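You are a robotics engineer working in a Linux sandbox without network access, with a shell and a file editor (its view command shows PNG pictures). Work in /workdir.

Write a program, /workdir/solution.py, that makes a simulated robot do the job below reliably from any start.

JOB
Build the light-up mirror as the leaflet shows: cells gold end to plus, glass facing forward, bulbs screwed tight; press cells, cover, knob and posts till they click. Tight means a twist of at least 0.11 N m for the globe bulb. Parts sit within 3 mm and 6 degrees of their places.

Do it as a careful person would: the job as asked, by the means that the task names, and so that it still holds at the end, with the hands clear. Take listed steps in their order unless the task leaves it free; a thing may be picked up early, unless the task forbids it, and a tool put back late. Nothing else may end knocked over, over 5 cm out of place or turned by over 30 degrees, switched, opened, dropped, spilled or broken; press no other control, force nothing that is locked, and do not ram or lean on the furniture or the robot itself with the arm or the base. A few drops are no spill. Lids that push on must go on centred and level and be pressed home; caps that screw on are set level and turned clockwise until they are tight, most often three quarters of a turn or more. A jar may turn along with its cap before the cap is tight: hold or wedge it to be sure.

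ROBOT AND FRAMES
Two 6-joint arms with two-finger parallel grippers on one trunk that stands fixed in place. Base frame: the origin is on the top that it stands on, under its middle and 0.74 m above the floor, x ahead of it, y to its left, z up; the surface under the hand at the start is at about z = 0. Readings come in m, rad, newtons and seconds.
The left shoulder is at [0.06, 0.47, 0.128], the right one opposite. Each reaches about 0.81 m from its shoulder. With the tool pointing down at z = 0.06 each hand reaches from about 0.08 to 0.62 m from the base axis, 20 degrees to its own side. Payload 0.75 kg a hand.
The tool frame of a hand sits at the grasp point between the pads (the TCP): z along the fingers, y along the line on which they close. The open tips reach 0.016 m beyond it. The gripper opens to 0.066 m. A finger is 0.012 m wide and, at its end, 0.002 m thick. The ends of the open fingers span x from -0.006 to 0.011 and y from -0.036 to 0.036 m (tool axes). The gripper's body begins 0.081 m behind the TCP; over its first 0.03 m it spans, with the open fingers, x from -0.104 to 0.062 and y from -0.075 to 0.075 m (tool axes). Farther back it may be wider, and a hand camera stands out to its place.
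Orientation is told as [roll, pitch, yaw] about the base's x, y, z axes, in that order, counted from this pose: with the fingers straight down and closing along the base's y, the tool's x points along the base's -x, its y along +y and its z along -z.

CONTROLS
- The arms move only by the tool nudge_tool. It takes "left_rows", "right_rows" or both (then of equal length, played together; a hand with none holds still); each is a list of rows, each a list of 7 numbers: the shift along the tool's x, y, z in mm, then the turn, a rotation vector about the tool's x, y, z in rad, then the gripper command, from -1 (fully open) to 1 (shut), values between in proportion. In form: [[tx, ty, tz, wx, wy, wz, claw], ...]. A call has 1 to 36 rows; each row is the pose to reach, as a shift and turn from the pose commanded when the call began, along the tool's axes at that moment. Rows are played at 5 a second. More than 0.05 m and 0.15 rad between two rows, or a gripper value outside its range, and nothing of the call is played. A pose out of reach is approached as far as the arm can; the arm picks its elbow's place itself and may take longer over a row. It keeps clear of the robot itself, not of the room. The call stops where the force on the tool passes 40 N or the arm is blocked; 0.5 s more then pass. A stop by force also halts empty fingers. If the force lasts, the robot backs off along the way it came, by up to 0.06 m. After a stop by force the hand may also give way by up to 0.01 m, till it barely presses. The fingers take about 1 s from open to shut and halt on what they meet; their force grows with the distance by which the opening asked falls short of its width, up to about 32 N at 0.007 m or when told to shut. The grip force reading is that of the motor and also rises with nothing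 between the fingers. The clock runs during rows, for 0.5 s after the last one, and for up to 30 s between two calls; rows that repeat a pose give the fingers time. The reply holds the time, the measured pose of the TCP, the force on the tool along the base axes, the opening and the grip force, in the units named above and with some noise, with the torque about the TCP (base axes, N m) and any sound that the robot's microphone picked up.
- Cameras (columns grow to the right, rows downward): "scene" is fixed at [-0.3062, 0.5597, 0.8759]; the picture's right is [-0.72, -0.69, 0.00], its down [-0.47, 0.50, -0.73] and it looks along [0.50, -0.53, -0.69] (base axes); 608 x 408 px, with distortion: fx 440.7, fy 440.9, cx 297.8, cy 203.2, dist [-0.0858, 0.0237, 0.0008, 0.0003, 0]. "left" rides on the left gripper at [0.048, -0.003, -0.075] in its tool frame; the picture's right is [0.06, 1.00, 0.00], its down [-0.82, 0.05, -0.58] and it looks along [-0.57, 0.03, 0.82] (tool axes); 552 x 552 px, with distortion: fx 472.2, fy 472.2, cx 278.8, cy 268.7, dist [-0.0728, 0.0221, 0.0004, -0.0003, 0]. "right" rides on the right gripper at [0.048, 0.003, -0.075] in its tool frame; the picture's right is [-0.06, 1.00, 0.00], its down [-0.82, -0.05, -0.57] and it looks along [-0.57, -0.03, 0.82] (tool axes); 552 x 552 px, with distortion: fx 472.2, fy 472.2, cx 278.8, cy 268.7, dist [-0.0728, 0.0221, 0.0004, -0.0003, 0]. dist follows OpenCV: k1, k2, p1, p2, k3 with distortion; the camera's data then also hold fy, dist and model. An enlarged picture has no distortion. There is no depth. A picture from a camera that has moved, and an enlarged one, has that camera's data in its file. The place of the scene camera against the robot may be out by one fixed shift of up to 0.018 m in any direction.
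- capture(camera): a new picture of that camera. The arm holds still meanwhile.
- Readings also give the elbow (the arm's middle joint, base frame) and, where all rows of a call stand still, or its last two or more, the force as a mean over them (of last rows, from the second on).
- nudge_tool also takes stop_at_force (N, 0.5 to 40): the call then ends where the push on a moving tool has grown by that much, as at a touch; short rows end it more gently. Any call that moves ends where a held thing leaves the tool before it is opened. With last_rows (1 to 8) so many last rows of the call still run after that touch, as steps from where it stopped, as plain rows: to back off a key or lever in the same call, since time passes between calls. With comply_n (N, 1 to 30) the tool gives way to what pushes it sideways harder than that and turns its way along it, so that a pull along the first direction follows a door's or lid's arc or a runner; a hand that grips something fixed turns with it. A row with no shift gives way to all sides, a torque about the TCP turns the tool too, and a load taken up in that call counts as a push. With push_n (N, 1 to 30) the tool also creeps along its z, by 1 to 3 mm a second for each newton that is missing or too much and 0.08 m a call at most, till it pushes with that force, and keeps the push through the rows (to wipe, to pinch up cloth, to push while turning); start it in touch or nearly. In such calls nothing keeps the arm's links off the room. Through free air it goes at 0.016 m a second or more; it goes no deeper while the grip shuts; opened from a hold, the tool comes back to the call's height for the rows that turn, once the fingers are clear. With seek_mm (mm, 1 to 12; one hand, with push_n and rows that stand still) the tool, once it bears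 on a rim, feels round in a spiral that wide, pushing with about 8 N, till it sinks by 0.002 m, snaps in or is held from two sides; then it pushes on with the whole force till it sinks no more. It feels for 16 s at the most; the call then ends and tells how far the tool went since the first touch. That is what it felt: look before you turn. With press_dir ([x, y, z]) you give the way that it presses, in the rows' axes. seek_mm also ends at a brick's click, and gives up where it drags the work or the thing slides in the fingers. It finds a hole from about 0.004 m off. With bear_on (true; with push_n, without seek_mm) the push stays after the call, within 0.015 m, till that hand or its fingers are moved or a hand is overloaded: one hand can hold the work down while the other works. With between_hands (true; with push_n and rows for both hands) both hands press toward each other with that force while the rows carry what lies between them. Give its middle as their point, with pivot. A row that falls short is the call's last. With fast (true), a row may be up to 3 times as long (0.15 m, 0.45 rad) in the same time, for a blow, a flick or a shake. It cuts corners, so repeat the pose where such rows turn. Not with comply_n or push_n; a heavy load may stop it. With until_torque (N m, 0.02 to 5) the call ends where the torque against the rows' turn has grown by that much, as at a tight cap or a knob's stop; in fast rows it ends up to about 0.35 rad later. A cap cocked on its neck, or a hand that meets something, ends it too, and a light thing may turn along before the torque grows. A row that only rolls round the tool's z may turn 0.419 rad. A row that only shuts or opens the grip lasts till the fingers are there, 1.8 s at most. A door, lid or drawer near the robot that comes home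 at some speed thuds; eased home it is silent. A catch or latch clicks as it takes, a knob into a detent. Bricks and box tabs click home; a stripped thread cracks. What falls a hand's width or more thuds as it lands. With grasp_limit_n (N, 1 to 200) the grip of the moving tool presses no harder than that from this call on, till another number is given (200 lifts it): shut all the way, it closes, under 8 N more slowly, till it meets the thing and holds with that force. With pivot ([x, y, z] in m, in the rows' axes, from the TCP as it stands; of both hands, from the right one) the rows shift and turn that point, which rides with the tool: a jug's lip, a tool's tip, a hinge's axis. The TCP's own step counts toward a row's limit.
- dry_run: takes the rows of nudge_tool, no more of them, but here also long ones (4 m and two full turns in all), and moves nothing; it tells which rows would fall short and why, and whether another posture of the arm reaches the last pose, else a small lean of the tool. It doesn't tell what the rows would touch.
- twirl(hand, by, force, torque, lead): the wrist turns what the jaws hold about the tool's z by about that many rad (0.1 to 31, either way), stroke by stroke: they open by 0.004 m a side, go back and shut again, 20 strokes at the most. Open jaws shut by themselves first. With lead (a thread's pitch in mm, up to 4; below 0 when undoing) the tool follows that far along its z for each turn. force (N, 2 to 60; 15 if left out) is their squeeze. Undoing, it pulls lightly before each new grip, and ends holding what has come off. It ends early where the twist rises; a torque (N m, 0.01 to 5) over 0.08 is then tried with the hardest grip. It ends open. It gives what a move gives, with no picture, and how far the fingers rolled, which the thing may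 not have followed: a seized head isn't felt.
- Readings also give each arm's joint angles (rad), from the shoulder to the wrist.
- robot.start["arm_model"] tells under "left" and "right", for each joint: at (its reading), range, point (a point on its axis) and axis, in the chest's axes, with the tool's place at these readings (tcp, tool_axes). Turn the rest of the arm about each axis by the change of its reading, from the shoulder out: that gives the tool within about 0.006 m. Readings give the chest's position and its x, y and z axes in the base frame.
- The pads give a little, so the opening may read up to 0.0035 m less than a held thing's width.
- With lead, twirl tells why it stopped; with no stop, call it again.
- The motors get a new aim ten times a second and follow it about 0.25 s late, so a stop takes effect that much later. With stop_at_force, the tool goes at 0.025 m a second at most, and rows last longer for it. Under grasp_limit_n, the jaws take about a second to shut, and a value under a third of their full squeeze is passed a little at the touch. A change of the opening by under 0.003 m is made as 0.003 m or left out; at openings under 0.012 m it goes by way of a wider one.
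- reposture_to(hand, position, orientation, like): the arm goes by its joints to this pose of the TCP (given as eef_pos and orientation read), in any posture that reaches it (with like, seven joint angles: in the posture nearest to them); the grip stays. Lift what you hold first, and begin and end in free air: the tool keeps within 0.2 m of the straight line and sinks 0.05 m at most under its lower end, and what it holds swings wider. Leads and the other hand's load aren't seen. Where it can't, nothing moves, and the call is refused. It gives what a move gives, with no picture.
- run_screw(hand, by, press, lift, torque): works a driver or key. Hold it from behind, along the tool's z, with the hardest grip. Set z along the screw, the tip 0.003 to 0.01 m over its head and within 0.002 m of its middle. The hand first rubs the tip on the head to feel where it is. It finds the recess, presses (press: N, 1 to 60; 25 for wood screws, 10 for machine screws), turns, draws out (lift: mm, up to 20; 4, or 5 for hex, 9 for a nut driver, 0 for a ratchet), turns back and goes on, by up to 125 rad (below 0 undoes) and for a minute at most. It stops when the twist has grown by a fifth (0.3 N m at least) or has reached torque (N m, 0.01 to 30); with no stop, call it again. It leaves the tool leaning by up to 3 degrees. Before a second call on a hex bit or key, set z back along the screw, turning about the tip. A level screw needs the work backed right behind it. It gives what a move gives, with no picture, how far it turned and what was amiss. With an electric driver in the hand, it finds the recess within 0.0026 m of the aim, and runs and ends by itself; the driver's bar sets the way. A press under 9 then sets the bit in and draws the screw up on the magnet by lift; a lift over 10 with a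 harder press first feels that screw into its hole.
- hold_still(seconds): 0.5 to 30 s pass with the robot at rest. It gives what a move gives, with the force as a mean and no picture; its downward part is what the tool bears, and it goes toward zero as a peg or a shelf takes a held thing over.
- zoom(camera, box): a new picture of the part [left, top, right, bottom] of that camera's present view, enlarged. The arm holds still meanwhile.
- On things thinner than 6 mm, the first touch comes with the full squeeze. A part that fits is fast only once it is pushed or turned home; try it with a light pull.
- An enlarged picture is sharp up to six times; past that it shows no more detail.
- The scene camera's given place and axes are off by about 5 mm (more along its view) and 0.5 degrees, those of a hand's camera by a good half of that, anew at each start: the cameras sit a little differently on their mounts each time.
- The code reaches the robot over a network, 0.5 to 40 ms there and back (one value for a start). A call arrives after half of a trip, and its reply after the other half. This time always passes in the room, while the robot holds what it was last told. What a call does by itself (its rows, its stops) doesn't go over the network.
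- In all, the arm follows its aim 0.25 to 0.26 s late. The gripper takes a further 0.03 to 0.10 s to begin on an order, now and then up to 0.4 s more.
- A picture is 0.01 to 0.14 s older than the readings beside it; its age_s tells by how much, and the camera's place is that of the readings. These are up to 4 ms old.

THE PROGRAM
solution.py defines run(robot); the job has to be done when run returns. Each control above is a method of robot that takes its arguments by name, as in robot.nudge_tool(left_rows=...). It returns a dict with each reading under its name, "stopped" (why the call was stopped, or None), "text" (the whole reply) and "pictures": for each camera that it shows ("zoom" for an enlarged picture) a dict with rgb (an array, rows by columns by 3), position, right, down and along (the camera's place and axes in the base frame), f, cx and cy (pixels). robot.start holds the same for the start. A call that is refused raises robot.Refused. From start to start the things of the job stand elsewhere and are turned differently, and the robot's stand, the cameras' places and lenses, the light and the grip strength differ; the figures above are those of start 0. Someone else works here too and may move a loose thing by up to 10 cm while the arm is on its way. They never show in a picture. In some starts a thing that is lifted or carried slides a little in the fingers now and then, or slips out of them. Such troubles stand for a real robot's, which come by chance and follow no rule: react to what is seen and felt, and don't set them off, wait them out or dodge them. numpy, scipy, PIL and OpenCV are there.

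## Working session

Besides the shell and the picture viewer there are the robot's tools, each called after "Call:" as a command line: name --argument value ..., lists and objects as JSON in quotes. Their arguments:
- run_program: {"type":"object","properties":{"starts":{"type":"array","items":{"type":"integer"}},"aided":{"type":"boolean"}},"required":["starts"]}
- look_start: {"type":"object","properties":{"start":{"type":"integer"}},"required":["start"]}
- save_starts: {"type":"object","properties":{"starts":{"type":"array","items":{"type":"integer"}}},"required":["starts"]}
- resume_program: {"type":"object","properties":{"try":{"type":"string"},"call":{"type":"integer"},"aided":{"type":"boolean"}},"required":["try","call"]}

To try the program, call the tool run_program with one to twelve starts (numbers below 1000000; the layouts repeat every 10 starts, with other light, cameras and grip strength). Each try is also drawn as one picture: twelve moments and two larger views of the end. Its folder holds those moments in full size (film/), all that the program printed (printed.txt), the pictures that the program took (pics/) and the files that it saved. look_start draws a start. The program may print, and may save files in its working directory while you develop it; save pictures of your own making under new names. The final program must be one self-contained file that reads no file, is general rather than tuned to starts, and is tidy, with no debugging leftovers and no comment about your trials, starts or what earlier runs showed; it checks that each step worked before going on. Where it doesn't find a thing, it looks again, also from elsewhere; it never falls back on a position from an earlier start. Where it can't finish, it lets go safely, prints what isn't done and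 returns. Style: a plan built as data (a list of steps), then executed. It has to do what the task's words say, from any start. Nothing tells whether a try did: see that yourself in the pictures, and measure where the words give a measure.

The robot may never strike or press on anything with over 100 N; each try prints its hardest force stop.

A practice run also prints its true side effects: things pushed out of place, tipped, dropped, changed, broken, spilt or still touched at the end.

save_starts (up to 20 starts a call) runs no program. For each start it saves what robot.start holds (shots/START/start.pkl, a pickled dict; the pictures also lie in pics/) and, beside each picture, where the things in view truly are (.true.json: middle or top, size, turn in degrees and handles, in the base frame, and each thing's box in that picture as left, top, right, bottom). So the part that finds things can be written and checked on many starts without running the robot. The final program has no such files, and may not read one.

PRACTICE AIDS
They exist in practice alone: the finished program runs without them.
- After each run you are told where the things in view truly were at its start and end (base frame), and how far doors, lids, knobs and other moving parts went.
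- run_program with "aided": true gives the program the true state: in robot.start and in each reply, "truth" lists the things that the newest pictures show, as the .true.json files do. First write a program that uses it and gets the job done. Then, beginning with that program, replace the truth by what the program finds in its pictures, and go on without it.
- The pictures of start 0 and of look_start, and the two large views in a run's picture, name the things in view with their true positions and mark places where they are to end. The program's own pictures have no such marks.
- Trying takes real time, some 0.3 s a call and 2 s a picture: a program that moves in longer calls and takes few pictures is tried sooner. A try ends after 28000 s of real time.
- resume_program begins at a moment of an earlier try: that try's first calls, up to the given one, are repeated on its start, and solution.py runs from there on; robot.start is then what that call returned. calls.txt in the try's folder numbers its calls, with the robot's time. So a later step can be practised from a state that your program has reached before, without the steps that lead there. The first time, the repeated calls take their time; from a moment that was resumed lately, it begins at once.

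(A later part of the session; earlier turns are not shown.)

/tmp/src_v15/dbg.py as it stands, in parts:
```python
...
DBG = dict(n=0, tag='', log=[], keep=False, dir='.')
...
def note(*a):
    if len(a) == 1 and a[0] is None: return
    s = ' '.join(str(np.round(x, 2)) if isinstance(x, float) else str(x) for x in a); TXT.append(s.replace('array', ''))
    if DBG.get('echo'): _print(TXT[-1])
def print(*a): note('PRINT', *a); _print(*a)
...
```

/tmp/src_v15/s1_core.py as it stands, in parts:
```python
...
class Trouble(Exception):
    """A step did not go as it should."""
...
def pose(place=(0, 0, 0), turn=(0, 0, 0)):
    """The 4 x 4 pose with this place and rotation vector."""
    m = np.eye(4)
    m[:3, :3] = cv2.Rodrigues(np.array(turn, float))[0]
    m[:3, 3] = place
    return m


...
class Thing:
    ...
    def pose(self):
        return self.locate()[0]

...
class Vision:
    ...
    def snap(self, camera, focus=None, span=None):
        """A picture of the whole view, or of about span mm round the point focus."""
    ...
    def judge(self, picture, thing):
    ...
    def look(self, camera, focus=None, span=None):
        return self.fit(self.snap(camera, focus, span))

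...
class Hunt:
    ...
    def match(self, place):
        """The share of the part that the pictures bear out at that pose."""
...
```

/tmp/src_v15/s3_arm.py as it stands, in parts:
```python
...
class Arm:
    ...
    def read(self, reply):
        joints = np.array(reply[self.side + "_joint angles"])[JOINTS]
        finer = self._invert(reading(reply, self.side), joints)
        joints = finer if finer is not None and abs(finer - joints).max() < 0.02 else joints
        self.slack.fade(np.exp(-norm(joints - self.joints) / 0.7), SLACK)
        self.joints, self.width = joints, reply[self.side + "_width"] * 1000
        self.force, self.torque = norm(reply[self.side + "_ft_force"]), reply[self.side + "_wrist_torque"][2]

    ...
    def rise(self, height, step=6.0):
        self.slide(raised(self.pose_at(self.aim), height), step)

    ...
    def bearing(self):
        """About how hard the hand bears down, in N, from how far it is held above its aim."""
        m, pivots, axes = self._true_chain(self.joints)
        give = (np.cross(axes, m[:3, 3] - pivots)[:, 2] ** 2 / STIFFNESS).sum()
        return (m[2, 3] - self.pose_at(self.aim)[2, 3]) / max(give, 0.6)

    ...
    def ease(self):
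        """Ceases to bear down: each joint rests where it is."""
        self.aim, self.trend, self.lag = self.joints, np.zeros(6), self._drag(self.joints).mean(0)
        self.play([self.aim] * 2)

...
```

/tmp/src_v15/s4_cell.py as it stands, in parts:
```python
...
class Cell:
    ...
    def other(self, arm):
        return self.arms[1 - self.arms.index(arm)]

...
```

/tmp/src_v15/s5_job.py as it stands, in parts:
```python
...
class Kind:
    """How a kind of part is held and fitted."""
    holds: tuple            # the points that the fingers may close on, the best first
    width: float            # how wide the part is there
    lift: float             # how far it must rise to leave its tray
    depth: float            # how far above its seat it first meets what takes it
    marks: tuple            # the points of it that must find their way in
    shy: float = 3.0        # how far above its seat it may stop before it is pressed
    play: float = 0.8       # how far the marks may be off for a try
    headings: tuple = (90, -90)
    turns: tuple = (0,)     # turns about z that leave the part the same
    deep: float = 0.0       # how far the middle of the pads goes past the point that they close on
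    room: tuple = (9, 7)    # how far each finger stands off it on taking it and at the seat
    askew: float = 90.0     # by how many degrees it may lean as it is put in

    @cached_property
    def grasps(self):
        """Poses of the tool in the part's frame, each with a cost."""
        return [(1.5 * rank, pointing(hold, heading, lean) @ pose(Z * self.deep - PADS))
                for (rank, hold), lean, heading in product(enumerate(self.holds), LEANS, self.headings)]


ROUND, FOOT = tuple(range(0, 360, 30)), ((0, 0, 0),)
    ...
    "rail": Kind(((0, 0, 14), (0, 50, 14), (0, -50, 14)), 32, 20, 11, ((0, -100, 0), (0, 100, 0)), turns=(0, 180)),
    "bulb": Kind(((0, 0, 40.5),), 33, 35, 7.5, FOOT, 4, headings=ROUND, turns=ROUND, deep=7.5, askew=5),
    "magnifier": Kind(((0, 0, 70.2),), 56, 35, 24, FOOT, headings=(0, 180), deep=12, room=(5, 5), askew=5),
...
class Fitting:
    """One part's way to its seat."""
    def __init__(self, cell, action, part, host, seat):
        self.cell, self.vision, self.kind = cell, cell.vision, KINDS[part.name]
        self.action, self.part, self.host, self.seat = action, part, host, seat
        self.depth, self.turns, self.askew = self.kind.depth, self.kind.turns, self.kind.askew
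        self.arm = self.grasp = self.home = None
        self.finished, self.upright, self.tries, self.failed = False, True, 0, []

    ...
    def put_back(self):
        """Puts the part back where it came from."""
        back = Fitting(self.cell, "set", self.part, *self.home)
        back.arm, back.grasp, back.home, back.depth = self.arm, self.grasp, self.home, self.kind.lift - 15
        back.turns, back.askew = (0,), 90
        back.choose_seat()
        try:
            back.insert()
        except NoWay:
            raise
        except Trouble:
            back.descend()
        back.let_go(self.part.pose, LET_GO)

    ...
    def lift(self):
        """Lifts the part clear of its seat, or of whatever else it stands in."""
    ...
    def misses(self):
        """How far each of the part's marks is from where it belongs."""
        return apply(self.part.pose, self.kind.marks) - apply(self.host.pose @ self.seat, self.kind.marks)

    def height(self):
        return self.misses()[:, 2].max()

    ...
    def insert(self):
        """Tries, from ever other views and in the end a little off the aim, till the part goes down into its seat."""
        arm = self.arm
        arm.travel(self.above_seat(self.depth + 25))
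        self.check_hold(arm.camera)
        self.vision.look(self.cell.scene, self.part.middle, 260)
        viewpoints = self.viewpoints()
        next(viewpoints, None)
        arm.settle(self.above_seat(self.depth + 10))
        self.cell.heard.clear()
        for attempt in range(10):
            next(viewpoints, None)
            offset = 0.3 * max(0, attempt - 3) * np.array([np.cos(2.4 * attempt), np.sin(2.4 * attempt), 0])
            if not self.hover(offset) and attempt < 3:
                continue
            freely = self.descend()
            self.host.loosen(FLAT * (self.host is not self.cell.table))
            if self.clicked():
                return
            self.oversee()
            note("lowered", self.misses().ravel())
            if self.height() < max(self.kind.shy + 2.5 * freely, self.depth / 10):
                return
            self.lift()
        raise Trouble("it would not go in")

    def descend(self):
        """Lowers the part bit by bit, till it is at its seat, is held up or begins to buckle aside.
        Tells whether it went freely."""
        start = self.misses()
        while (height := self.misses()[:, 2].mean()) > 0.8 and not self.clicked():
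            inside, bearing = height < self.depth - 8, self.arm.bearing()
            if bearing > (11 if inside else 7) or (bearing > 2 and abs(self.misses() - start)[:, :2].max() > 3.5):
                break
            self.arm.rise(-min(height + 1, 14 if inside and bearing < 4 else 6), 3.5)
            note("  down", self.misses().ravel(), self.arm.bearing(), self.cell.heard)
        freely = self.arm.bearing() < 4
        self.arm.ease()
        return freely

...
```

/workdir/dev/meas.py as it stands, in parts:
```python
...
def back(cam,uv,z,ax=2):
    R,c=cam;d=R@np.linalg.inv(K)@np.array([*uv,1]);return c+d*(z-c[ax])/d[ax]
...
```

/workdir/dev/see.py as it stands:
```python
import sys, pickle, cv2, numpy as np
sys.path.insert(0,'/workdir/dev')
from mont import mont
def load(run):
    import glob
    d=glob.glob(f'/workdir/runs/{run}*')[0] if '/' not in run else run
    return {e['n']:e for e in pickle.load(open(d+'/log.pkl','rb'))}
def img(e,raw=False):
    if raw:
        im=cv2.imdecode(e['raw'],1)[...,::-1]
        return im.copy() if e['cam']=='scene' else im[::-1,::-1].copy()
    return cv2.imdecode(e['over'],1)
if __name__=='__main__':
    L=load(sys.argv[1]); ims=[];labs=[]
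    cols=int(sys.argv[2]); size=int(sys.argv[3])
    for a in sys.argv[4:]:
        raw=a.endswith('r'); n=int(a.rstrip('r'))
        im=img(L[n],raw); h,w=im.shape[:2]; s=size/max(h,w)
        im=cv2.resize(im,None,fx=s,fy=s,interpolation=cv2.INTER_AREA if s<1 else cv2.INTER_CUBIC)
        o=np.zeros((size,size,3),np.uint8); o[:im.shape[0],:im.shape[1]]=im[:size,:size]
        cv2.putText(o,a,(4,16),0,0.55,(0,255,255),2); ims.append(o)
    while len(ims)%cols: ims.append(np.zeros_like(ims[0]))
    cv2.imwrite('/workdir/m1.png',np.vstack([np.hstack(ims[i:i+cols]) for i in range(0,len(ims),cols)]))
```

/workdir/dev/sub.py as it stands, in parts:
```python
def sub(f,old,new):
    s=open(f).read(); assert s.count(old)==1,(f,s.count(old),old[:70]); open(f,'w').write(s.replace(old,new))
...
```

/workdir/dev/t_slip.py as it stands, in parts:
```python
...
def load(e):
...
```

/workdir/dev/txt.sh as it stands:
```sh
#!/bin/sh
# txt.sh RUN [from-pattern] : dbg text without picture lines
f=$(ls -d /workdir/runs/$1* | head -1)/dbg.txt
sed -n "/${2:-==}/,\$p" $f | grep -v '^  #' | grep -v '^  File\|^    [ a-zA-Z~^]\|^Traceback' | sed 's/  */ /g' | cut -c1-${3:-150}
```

```bash
cd /workdir; python - <<'EOF'
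import glob,re,numpy as np
for f in sorted(glob.glob('runs/0[2-4]*/dbg.txt')):
    if int(f[5:8])<25: continue
    txt=open(f).read()
    for blk in re.split(r'\n(?=== )',txt):
        if not re.match(r'== \d+ bulb set',blk): continue
        L=blk.split('\n')
        if sum(l.startswith('  down') for l in L)>=3 and sum(l.startswith('lowered') for l in L)<5:
            b=[float(re.findall(r'-?\d+\.\d*',l)[3]) for l in L if l.startswith('  down')]
            print(f[5:-8],L[0][:12],b,[l for l in L if l.startswith(('PRINT','lowered'))])
            if len(b)>=5: print('\n'.join('      '+l[:110] for l in L if l.startswith(('hover','  down','held','lowered','left','grasp','slip'))))
EOF
grep -n "def bearing" -A22 src/s3_arm.py; grep -n "def ease" -A14 src/s3_arm.py; grep -n "def rise" -A24 src/s3_arm.py;  grep -n "def grip" -A24 src/s3_arm.py
```

```text
026_start40 == 10 bulb s [-0.14, 1.76, 2.62] ['lowered [-0.62 -0.27 -0.27]']
026_start43 == 12 bulb s [0.72, 2.1, 3.24] ['lowered [-1.41 -1.26  0.54]']
026_start48 == 10 bulb s [3.16, 3.65, 6.98, 9.85, 0.28, 1.62, 2.99, 4.18, 5.26] ['lowered [3.81 2.94 5.25]', 'lowered [1.46 0.73 0.08]']
      grasp right 10/0 [  0.9   0.5  48.8 -44.1 164.5   3.9] [ 0.  31.  23.5  0.   0.  30. ]
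      held 31.0 [ 1.1 -0.  -2.1 -0.7 -0.2  0.5]
      held 31.0 [ 1.2 -0.2 -1.9 -0.8 -0.8  0.6]
      held 31.0 [ 1.3 -0.1 -2.4 -0.8 -0.6  0.6]
      held 31.0 [ 1.5 -0.1 -2.3 -1.  -0.8  0.7]
      hover [ 0.02  0.4  10.26]
        down [1.97 2.01 9.74] 3.16 []
        down [2.74 2.27 4.55] 3.65 []
        down [2.84 2.24 4.32] 6.98 []
        down [2.69 1.48 3.65] 9.85 []
      held 31.0 [ 1.9 -0.2 -2.3 -1.3 -1.2  0.8]
      lowered [3.81 2.94 5.25]
      hover [ 2.41  2.48 10.05]
      hover [ 3.    2.9  11.45]
      hover [ 2.37  2.34 11.32]
        down [1.3  1.98 5.  ] 0.28 []
        down [1.63 1.42 1.12] 1.62 []
        down [1.73 1.13 1.17] 2.99 []
        down [1.76 1.08 0.9 ] 4.18 []
        down [1.83 1.15 0.71] 5.26 []
      held 31.0 [ 2.3 -0.2 -1.9 -1.4 -1.6  0.8]
      lowered [1.46 0.73 0.08]
      left [ 0.5  0.4  0.1  1.  -0.7 -0.2]
026_start49 == 14 bulb s [4.28, 3.73, 4.86] ['lowered [ 0.1  -0.11 -0.02]']
027_start57 == 12 bulb s [-0.88, 1.1, 2.01] ['lowered [-0.    0.02 -0.16]']
027_start57 == 14 bulb s [1.99, 3.13, 4.52] ['lowered [0.14 0.31 0.06]']
028_start53 == 14 bulb s [-0.55, 2.14, 3.18] ['lowered [0.25 0.35 0.2 ]']
032_start70 == 8 bulb se [0.0, 0.95, 1.31] ['lowered [0.65 0.48 0.05]']
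032_start71 == 12 bulb s [-0.19, 1.35, 2.27] ['lowered [-0.14  0.12 -0.11]']
032_start76 == 8 bulb se [-0.33, 0.73, 1.77, 2.79, 3.79, 4.77, 5.37] ['lowered [3.19 1.68 0.93]']
      grasp right 26/27 4.18 51 [  1.    1.8  42.  -78.2 135.5  18.1] [ 0.  93.  23.5  0.   0.   0. ]
      held 29.2 [ 0.2 -1.4 -0.4 -1.7 -0.1 -0.2]
      held 28.8 [ 0.6 -0.8 -1.6 -1.6 -0.2 -0.2]
      held 28.8 [ 0.6 -1.  -1.7 -1.6 -0.3 -0.2]
      held 28.8 [ 0.9 -0.7 -2.4 -1.  -0.8 -0.2]
      hover [-0.3  -0.31 10.28]
        down [ 0.36 -0.22  4.05] -0.33 []
        down [ 1.57 -0.37  1.19] 0.73 []
        down [1.7  0.   1.16] 1.77 []
        down [1.62 0.07 1.11] 2.79 []
        down [1.66 0.05 1.09] 3.79 []
        down [1.93 0.15 1.06] 4.77 []
        down [3.69 0.07 0.3 ] 5.37 []
      held 28.4 [ 0.7 -1.  -3.  -1.3 -0.6 -0.2]
      lowered [3.19 1.68 0.93]
      left [ 0.3 -0.4  0.1 -0.4  0.4  0. ]
032_start77 == 14 bulb s [-0.52, 1.59, 2.53] ['lowered [-0.    0.1   0.07]']
033_start70 == 12 bulb s [0.28, 1.89, 2.84] ['lowered [-0.12 -0.02 -0.06]']
033_start72 == 12 bulb s [-0.38, 1.51, 2.65] ['lowered [0.14 0.34 0.32]']
033_start73 == 8 bulb se [0.97, 3.88, 6.83, 9.66] ['lowered [ 0.01 -1.12  5.84]', 'PRINT bulb: the right arm cannot reach']
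033_start76 == 8 bulb se [-0.59, 0.75, 1.13] ['lowered [-0.48 -0.46 -0.62]', 'PRINT bulb: it did not stay in its seat']
033_start77 == 12 bulb s [0.44, 1.82, 3.09, 4.2, 5.26, 6.22, 7.03] ['lowered [2.19 0.74 0.43]', 'PRINT bulb: it did not stay in its seat']
      grasp right 4/26 3.77 51 [ -2.    0.   42.  175.4   0.  -40.5] [  0.  -31.   23.5   0.   -0.   30. ]
      held 29.5 [ 0.7 -0.5 -0.9 -0.9 -0.1  0.1]
      held 29.5 [-1.1 -0.1 -0.5 -0.4  3.1  0.5]
      held 29.5 [-0.8  0.1 -0.5 -0.1  3.   0.6]
      held 29.5 [-1.2  0.1 -0.6 -0.1  3.5  0.7]
      hover [-0.1  -0.24 10.08]
        down [-0.01 -0.23  5.17] 0.44 []
        down [0.43 0.67 1.93] 1.82 []
        down [1.46 0.61 1.59] 3.09 []
        down [1.89 0.44 1.28] 4.2 []
        down [2.18 0.47 1.17] 5.26 []
        down [2.76 0.42 0.97] 6.22 []
        down [3.36 0.34 0.67] 7.03 []
      held 29.5 [-1.4  0.1 -0.7 -0.1  3.6  0.7]
      lowered [2.19 0.74 0.43]
      left [ 0. -0.  0.  0.  0.  0.]
036_start85 == 8 bulb se [-0.58, 3.08, 9.2, 14.63, 1.45, 0.76, 6.93, 6.01] ['lowered [ 5.01 -0.38 10.21]', 'PRINT bulb: it is not where it was']
      held 28.9 [  6.8   0.8  -0.3   1.3 -10.8   0.9]
      held 28.9 [ 16.4   0.4   3.1   0.6 -24.    0.9]
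      held 28.9 [ 15.9   0.2   2.1   0.2 -23.    1. ]
      hover [-0.36  0.35 23.16]
        down [-1.   -0.22 16.96] -0.58 []
        down [-0.51 -0.12 13.4 ] 3.08 []
        down [ 3.25  3.18 11.64] 9.2 []
        down [6.66 3.72 9.36] 14.63 []
      held 28.2 [ 14.9   0.1   0.9  -0.1 -22.    1. ]
      lowered [ 5.01 -0.38 10.21]
      held 28.2 [ 20.4   0.    2.9  -0.  -33.8   1.1]
      hover [ 0.02 -0.84 23.34]
        down [ 0.35 -1.16 18.24] 1.45 []
        down [ 0.06 -1.18 11.72] 0.76 []
        down [5.12 0.58 3.74] 6.93 []
        down [ 7.17 -0.62 -1.83] 6.01 []
      held 28.2 [ 19.3  -0.2   0.4  -0.1 -31.7   1.1]
      grasp right 10/26 4.87 51 [ -2.    0.   42.  175.4   0.  -40.5] [  0.   93.   23.5  -0.    0.  -90. ]
281:    def bearing(self):
282-        """About how hard the hand bears down, in N, from how far it is held above its aim."""
283-        m, pivots, axes = self._true_chain(self.joints)
284-        give = (np.cross(axes, m[:3, 3] - pivots)[:, 2] ** 2 / STIFFNESS).sum()
285-        return (m[2, 3] - self.pose_at(self.aim)[2, 3]) / max(give, 0.6)
286-
287-    def _level(self):
288-        """Takes the height that the hand has for its aim."""
289-        place = self.pose_at(self.aim)
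290-        joints = self.solve(raised(place, self.pose[2, 3] - place[2, 3]), self.aim, 0.0)
291-        self.aim = self.aim if joints is None else joints
292-
293-    def ease(self):
294-        """Ceases to bear down: each joint rests where it is."""
295-        self.aim, self.trend, self.lag = self.joints, np.zeros(6), self._drag(self.joints).mean(0)
296-        self.play([self.aim] * 2)
297-
298-    def bear_down(self, at, until, limit=33):
299-        """Bears down ever harder on the point at, without straying sideways, until that function is true or the
300-        force reads over limit."""
301-        trim, lead = np.zeros((2, 6))
302-        for force in range(6, 49, 3):
303-            self._level()
293:    def ease(self):
294-        """Ceases to bear down: each joint rests where it is."""
295-        self.aim, self.trend, self.lag = self.joints, np.zeros(6), self._drag(self.joints).mean(0)
296-        self.play([self.aim] * 2)
297-
298-    def bear_down(self, at, until, limit=33):
299-        """Bears down ever harder on the point at, without straying sideways, until that function is true or the
300-        force reads over limit."""
301-        trim, lead = np.zeros((2, 6))
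302-        for force in range(6, 49, 3):
303-            self._level()
304-            if until() or self.force > limit:
305-                break
306-            _, pivots, axes = self._true_chain(self.aim)
307-            trim += 0.5 * (self.aim - self.joints)
230:    def rise(self, height, step=6.0):
231-        self.slide(raised(self.pose_at(self.aim), height), step)
232-
233-    def settle(self, goal, sway=0.02):
234-        """Comes to rest at goal from a little above, with every joint turning the way it will on going down,
235-        and learns from the miss how the friction holds the joints back."""
236-        joints, above = self.solve(goal, self.aim, 0.02), self.solve(raised(goal, 10), self.aim, 0.0)
237-        if joints is None or above is None:
238-            raise NoWay(f"the {self.side} arm cannot reach")
239-        back = 1.5 * (above - joints)
240-        back = np.where(back < -0.002, -1, 1) * np.maximum(abs(back), sway * np.array([0.8, 0.6, 0.8, 1, 1, 1]))
241-        if self.pose_at(joints + back)[2, 3] < goal[2, 3] + 6:
242-            back += above - joints
243-        start = np.clip(joints + back, *(self.limits + (0.012, -0.012)).T)
244-        self.play([*np.linspace(self.aim, start, 4)[1:], *np.linspace(start, joints, 9), *[joints] * 3])
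245-        if self.pose[2, 3] > goal[2, 3] + 7:
246-            self.ease()
247-            self.rise(20)
248-            raise Trouble(f"the {self.side} hand was held up")
249-        way, scale = ((back < 0).astype(int), np.arange(6)), self._drag(joints)[0] / self.drag[0]
250-        self.drag[way] += np.clip(np.where(SIDEWAYS, 0.3, 0.45) * (joints - self.joints) / scale, -0.012, 0.012)
251-        self.drag += np.maximum(0, self.drag[0] - self.drag[1] + 0.001) * [[-0.5], [0.5]]
252-
253-    def steady(self, goal, play, marks=((0, 0, 0),)):
254-        """Settles again and again, till these points of the tool lie within play of their aim, seen from above."""
205:    def grip(self, opening, force=200):
206-        self.opening = float(np.clip(opening, 0, OPEN))
207-        for _ in range(3):
208-            before = self.width
209-            rows = [[0, 0, 0, 0, 0, 0, 1 - self.opening / 33]] * 2
210-            self.cell.call("nudge_tool", **{self.side + "_rows": rows}, grasp_limit_n=force)
211-            if abs(self.width - self.opening) < 1.5 or abs(self.width - before) < 0.5:
212-                break
213-
214-    def straight(self, goal, step=6.0):
215-        """The joints along a straight line from the present aim to goal."""
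216-        start = self.pose_at(self.aim)
217-        way = inverse(start) @ goal
218-        count = int(max(norm(way[:3, 3]) / step, norm(rotation_vector(way)) * 150 / step)) + 1
219-        path = [self.aim]
220-        for share in np.arange(1, count + 1) / count:
221-            path.append(self.solve(start @ partly(way, share), path[-1], 0.015))
222-            if path[-1] is None:
223-                raise NoWay(f"the {self.side} arm cannot reach")
224-        return path[1:]
225-
226-    def slide(self, goal, step=6.0):
227-        path = self.straight(goal, step)
228-        self.play(path + path[-1:])
229-
```

```bash
cd /workdir; ls dev; cat dev/res*.py 2>/dev/null | head -30; python - <<'EOF'
import pickle
s=pickle.load(open('runs/048_start147/states.pkl','rb')); print({k:v['call'] for k,v in s.items()})
EOF
```

```text
M004.pkl
M004b.pkl
S004.pkl
bsee.py
bundle.py
bundle2.py
casts.py
drops.py
fing.py
fr1.py
fr2.py
fr3.py
geo_fing.py
geo_plinth.py
geo_plinth2.py
hunts.py
kin.py
kin1.pkl
kin1.py
kin2.py
kin3.py
kin4.py
lagplot.py
lib0.py
lib1.py
log009.pkl
meas.py
mont.py
moves.py
r003
r004
r005_0
r005_1
r005_2
reach.py
resume.py
see.py
slides.py
stat.py
stitch.py
sub.py
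t_back.py
t_body.py
t_body2.py
t_case.py
t_conf.py
t_conf2.py
t_fake.py
t_fing.py
t_gap.py
t_hunt.py
t_learn.py
t_nest.py
t_plan.py
t_rand.py
t_sag.py
t_scene.py
t_slip.py
t_slip2.py
t_swing.py
tr.py
txt.sh
vis.py
"""python dev/resume.py RUN K [extra files] : builds a solution.py that goes on from step K of that run"""
import sys,pickle,glob,base64,zlib,subprocess
d=glob.glob(f'/workdir/runs/{sys.argv[1]}*')[0]; k=int(sys.argv[2])
S=pickle.load(open(d+'/states.pkl','rb'))[k]; S['k']=k
open('/tmp/state.py','w').write('import base64, zlib\nSTATE = pickle.loads(zlib.decompress(base64.b64decode(%r)))\n'%base64.b64encode(zlib.compress(pickle.dumps(S))))
subprocess.run(['sh','/workdir/build.sh','src/dbg.py','/tmp/state.py']+sys.argv[3:]); print(d.split('/')[-1],'call',S['call'])
{0: 54, 1: 107, 2: 159, 3: 265, 4: 376, 5: 451, 6: 511, 7: 578, 8: 638, 9: 690}
```

```bash
cd /workdir; python - <<'EOF'
import sys; sys.path.insert(0,'dev')
from sub import *
sub(j,'''    askew: float = 90.0     # by how many degrees it may lean as it is put in
''','''    askew: float = 90.0     # by how many degrees it may lean as it is put in
    topples: bool = False   # whether it may fall out of its seat unless it has gone in freely
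''')
sub(j,'''headings=ROUND, turns=ROUND, deep=7.5, askew=5),''','''headings=ROUND, turns=ROUND, deep=7.5, askew=5, topples=True),''')
sub(j,'''            if self.height() < max(self.kind.shy + 2.5 * freely, self.depth / 10):
                return
''','''            stays = freely or not self.kind.topples or attempt > 4
            if stays and self.height() < max(self.kind.shy + 2.5 * freely, self.depth / 10):
                return
''')
sub(j,'''            if bearing > (11 if inside else 7) or (bearing > 2 and abs(self.misses() - start)[:, :2].max() > 3.5):
''','''            most = 11 if inside else 4 if self.kind.topples and height < 3 else 7
            if bearing > most or (bearing > 2 and abs(self.misses() - start)[:, :2].max() > 3.5):
''')
EOF
cat > /tmp/force.py <<'EOF'

def only(robot): return (8, 9, 10)
_descend = Fitting.descend
def descend_(self):
    self.n = getattr(self, 'n', 0) + 1
    freely = _descend(self)
    if self.n == 2:
        for _ in range(3):
            self.arm.rise(-2, 3.5); note("  forced", self.misses().ravel(), self.arm.bearing())
        self.arm.ease()
    return freely and self.n > 2
Fitting.descend = descend_
EOF
python dev/resume.py 048 8 /tmp/force.py; awk 'length>120' src/s5_job.py | grep -v "note("
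```

```text
048_start147 call 638
```

Call:
resume_program --try "048_start147" --call 638

```text
start 147: the program ran to its end; ended at 1460 s after 129 calls; force stops 0; side effects: mirror bulb0 is still touched; picture: runs/049_start147/film.png
truly, at the start (base frame, m): mirror panel middle [0.17, 0.326, 0.066], turned 4.0 degrees; bulb rail middle [0.18, 0.202, 0.04], turned 4.0 degrees; round magnifier middle [0.175, 0.264, 0.055], turned 4.0 degrees; blue cell middle [0.165, -0.209, 0.031], turned -96.0 degrees; blue cell middle [0.156, -0.295, 0.031], turned -96.0 degrees; battery cover middle [0.09, -0.21, 0.033], turned -96.0 degrees; dimmer knob middle [0.081, -0.299, 0.031], turned -96.0 degrees; grooved post middle [0.09, 0.257, 0.084], turned -86.0 degrees; grooved post middle [0.26, 0.27, 0.084], turned -86.0 degrees; globe bulb middle [0.223, -0.218, 0.035], turned -96.0 degrees; globe bulb middle [0.215, -0.298, 0.035], turned -96.0 degrees; globe bulb middle [0.283, -0.225, 0.035], turned -96.0 degrees; globe bulb middle [0.274, -0.304, 0.035], turned -96.0 degrees; bulb holder middle [0.174, -0.254, 0.014], turned -96.0 degrees; frame holder middle [0.175, 0.264, 0.012], turned -86.0 degrees
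truly, at the end (base frame, m): mirror panel middle [0.221, 0.001, 0.09], turned -90.0 degrees; bulb rail middle [0.311, -0.375, 0.19], turned 32.0 degrees; round magnifier middle [0.174, 0.265, 0.055], turned 4.0 degrees; battery cover middle [0.15, 0.064, 0.035], turned -90.0 degrees; dimmer knob middle [0.146, -0.028, 0.039], turned -94.0 degrees; grooved post middle [0.22, 0.102, 0.084], turned -89.0 degrees; grooved post middle [0.221, -0.098, 0.084], turned -90.0 degrees; globe bulb middle [0.281, -0.39, 0.283], turned -103.0 degrees; globe bulb middle [0.211, -0.317, 0.035], turned -75.0 degrees; globe bulb middle [0.282, -0.228, 0.035], turned -95.0 degrees; globe bulb middle [0.32, -0.312, 0.021], turned -42.0 degrees; frame holder middle [0.174, 0.265, 0.012], turned -86.0 degrees; bulb holder middle [0.173, -0.256, 0.014], turned -96.0 degrees; mirror leaflet middle [0.443, 0.014, 0.133], turned -88.0 degrees
bulb: the rail is not where it was
giving up: the rail is not to be seen
on leaving: the right arm cannot reach
not done: set bulb, screw bulb, set bulb
real 380 pics 41
```

```bash
cd /workdir; cp /tmp/final_v15.py solution.py; sh dev/txt.sh 049 | head -50; python dev/see.py 049 5 300 9 10 11 12 13 14 15 16 17 18
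```

```text
== 8 bulb set call 638 None
grasp right 26/26 4.07 51 [ 1. 1.8 42. -78.2 135.5 18.1] [ 0. 93. 23.5 0. 0. 0. ]
 steady [-0.22 -1.44 -0.31] [-0.9 -3.7 4.2 -2.36 0.09 5.18]
 steady [ 0.25 -0.43 1.19] [-0.57 -3.64 -1.45 -2.2 4.85 5.16]
fetch miss [ 0.3 -0.47 0.96]
at grasp [ 0.27 -0.12 -1.58]
held 28.8 [-0.5 -0.7 -1.8 -0.5 0.4 -0.3]
held 28.8 [-0.6 -0.7 -1.8 -0.5 0.6 -0.3]
held 28.8 [-0.5 -0.6 -1.8 -0.2 0.4 -0.3]
held 28.8 [-0.5 -0.6 -1.9 -0.1 0.4 -0.3]
 steady [-2.39 0.7 0.05] [ 2.28 10.08 -19.97 5.27 16.78 -1.44]
 steady [ 0.93 1.18 -1.21] [-0.79 3.67 -1.66 -0.55 -4.13 -2.4 ]
 steady [-1.47 -1.1 -2.4 ] [ 2.11 -6.74 18.85 -0.42 -8.98 0.61]
 steady [0.18 0.26 0.35] [ 0.87 4.23 -8.83 -2.59 6.21 -0.65]
hover [ 0.38 0.14 11.19] 
 down [0.97 0.06 3.56] -0.52 []
 down [0.16 0.17 0.37] 0.15 []
held 28.8 [-0.4 -0.5 -1.6 -0.1 0.3 -0.3]
lowered [-0.4 -0.11 -0.17]
held 28.8 [-0.5 -0.6 -1.4 0.1 0.1 -0.3]
<run_path>.Trouble: the rail is not where it was

PRINT bulb: the rail is not where it was
== 8 bulb set call 688 1295.1
PRINT giving up: the rail is not to be seen
held 28.5 [-0.9 -1.1 -3.5 -0.7 0.8 -0.3]
held 28.5 [ 8.1 14.5 -1.4 19.4 -10.9 -0.3]
PRINT on leaving: the right arm cannot reach
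PRINT not done: set bulb, screw bulb, set bulb
```

View /workdir/m1.png

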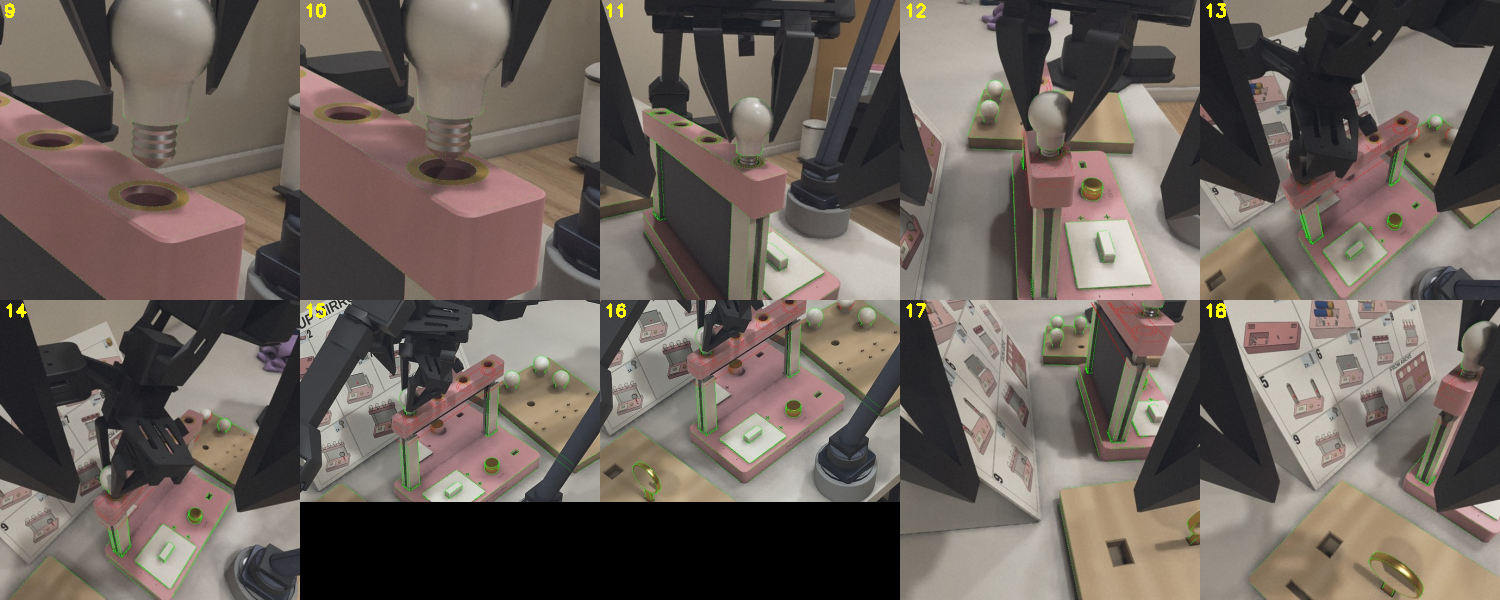

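```bash
cd /workdir; rm -rf src && cp -r /tmp/src_v15 src; grep -n "def judge" -A16 src/s1_core.py; grep -n "def look" -A6 src/s1_core.py; python - <<'EOF'
import sys; sys.path.insert(0,'dev')
from sub import *
sub(j,'''    askew: float = 90.0     # by how many degrees it may lean as it is put in
''','''    askew: float = 90.0     # by how many degrees it may lean as it is put in
    threaded: bool = False  # whether it stands in its seat only once the thread has caught it
''')
sub(j,'''headings=ROUND, turns=ROUND, deep=7.5, askew=5),''','''headings=ROUND, turns=ROUND, deep=7.5, askew=5, threaded=True),''')
sub(j,'''        self.depth, self.turns, self.askew = self.kind.depth, self.kind.turns, self.kind.askew
''','''        self.depth, self.turns = self.kind.depth, self.kind.turns
        self.askew, self.threaded = self.kind.askew, self.kind.threaded
''')
sub(j,'''        back.turns, back.askew = (0,), 90
''','''        back.turns, back.askew, back.threaded = (0,), 90, False
''')
sub(j,'''            if self.height() < max(self.kind.shy + 2.5 * freely, self.depth / 10):
                return
            self.lift()
        raise Trouble("it would not go in")
''','''            if self.height() < max(self.kind.shy + 2.5 * freely, self.depth / 10):
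                if freely or not self.threaded or attempt > 6 or self.caught():
                    return
            self.lift()
        raise Trouble("it would not go in")

    def caught(self):
        """Tries the part with a light pull. If its host does not plainly stay behind, lowers it again and says so."""
        view = self.cell.other(self.arm).camera, (self.host.pose @ self.seat)[:3, 3], 120
        before, top = self.vision.look(*view)[self.host], self.arm.pose[2, 3] + 4
        for _ in range(4):
            if self.arm.pose[2, 3] < top - 0.7:
                self.arm.rise(top - self.arm.pose[2, 3], 3)
        after = self.vision.judge(self.vision.snap(*view), self.host)
        note("pulled", self.arm.pose[2, 3] - top + 4, before, after, self.misses().ravel())
        if before.sure and after.edges > 0.85 * before.edges and self.arm.pose[2, 3] > top - 1.5:
            return False
        self.descend()
        return True
''')
EOF
cat > /tmp/force.py <<'EOF'

def only(robot): return (8, 10, 12, 14)
_descend, _hover = Fitting.descend, Fitting.hover
def descend_(self):
    self.n = getattr(self, 'n', 0) + 1
    return _descend(self) and self.n > 1
def hover_(self, offset):
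    if not getattr(self, 'n', 0):
        offset = np.array({8: (0, 0, 0), 10: (2.2, 0, 0), 12: (0, 2.8, 0), 14: (-1.5, -1.0, 0)}[DBG['fittings'].index(self)], float)
    return _hover(self, offset)
Fitting.descend, Fitting.hover = descend_, hover_
EOF
python dev/resume.py 048 8 /tmp/force.py; awk 'length>120' src/s5_job.py | grep -v "note("
```

```text
549:    def judge(self, picture, thing):
550-        place = thing.pose
551-        outline, spots = self.visible(picture, thing, place)
552-        if outline.sum() < 8:
553-            return Sight()
554-        _, pixels, normals, lengths = self.trace(picture, thing, place, outline)
555-        offsets, strengths = picture.edges(pixels, normals, 2)
556-        slack = max(1.3, 0.4 * np.percentile(lengths, 80) / thing.shape.step)
557-        hits = ((abs(offsets) < slack) & (strengths > 0)).any(1)
558-        matches = [match for colour, pixels in spots.items() for match in picture.colour_map(colour)[pixels]]
559-        return Sight(lengths.sum(), lengths @ hits / lengths.sum(), np.mean(matches) if len(matches) > 3 else 1.0)
560-
561-    def fit(self, picture, things=None, start=None, widest=14):
562-        """Corrects the belief by the things that the picture bears out, and tells how well it shows each."""
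563-        things = [t for t in things or self.things if t.known]
564-        prior, sights = self.belief.mean.copy(), {}
565-        things = [t for t in things if self.visible(picture, t, t.pose)[0].sum() >= 8]
577:    def look(self, camera, focus=None, span=None):
578-        return self.fit(self.snap(camera, focus, span))
579-
580-    def search(self, picture, things, plane, reach, angles, step):
581-        """The likeliest motions of a group of things along the x-y plane of the frame plane."""
582-        slack = step * picture.focal / max(apply(inverse(picture.camera.pose), plane[:3, 3])[2], 60)
583-        colours = sorted({colour for thing in things for colour in thing.shape.spots})
048_start147 call 638
```

Call:
resume_program --try "048_start147" --call 638

```text
start 147: the program ran to its end; ended at 1647 s after 257 calls; force stops 0; side effects: none; picture: runs/050_start147/film.png
truly, at the start (base frame, m): mirror panel middle [0.17, 0.326, 0.066], turned 4.0 degrees; bulb rail middle [0.18, 0.202, 0.04], turned 4.0 degrees; round magnifier middle [0.175, 0.264, 0.055], turned 4.0 degrees; blue cell middle [0.165, -0.209, 0.031], turned -96.0 degrees; blue cell middle [0.156, -0.295, 0.031], turned -96.0 degrees; battery cover middle [0.09, -0.21, 0.033], turned -96.0 degrees; dimmer knob middle [0.081, -0.299, 0.031], turned -96.0 degrees; grooved post middle [0.09, 0.257, 0.084], turned -86.0 degrees; grooved post middle [0.26, 0.27, 0.084], turned -86.0 degrees; globe bulb middle [0.223, -0.218, 0.035], turned -96.0 degrees; globe bulb middle [0.215, -0.298, 0.035], turned -96.0 degrees; globe bulb middle [0.283, -0.225, 0.035], turned -96.0 degrees; globe bulb middle [0.274, -0.304, 0.035], turned -96.0 degrees; bulb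 holder middle [0.174, -0.254, 0.014], turned -96.0 degrees; frame holder middle [0.175, 0.264, 0.012], turned -86.0 degrees
truly, at the end (base frame, m): mirror panel middle [0.221, 0.001, 0.09], turned -90.0 degrees; bulb rail middle [0.22, 0.002, 0.166], turned -90.0 degrees; round magnifier middle [0.174, 0.265, 0.055], turned 4.0 degrees; battery cover middle [0.15, 0.064, 0.035], turned -90.0 degrees; dimmer knob middle [0.146, -0.028, 0.039], turned -94.0 degrees; grooved post middle [0.22, 0.102, 0.084], turned -89.0 degrees; grooved post middle [0.221, -0.098, 0.084], turned -90.0 degrees; globe bulb middle [0.22, 0.095, 0.202], turned -90.0 degrees; globe bulb middle [0.071, 0.109, 0.013], turned 36.0 degrees; globe bulb middle [0.22, -0.029, 0.202], turned -89.0 degrees; globe bulb middle [0.22, -0.091, 0.202], turned -90.0 degrees; frame holder middle [0.174, 0.265, 0.012], turned -86.0 degrees; bulb holder middle [0.17, -0.258, 0.014], turned -97.0 degrees; mirror leaflet middle [0.443, 0.014, 0.133], turned -88.0 degrees
bulb: it did not stay in its seat
the mirror is built
real 504 pics 57
```

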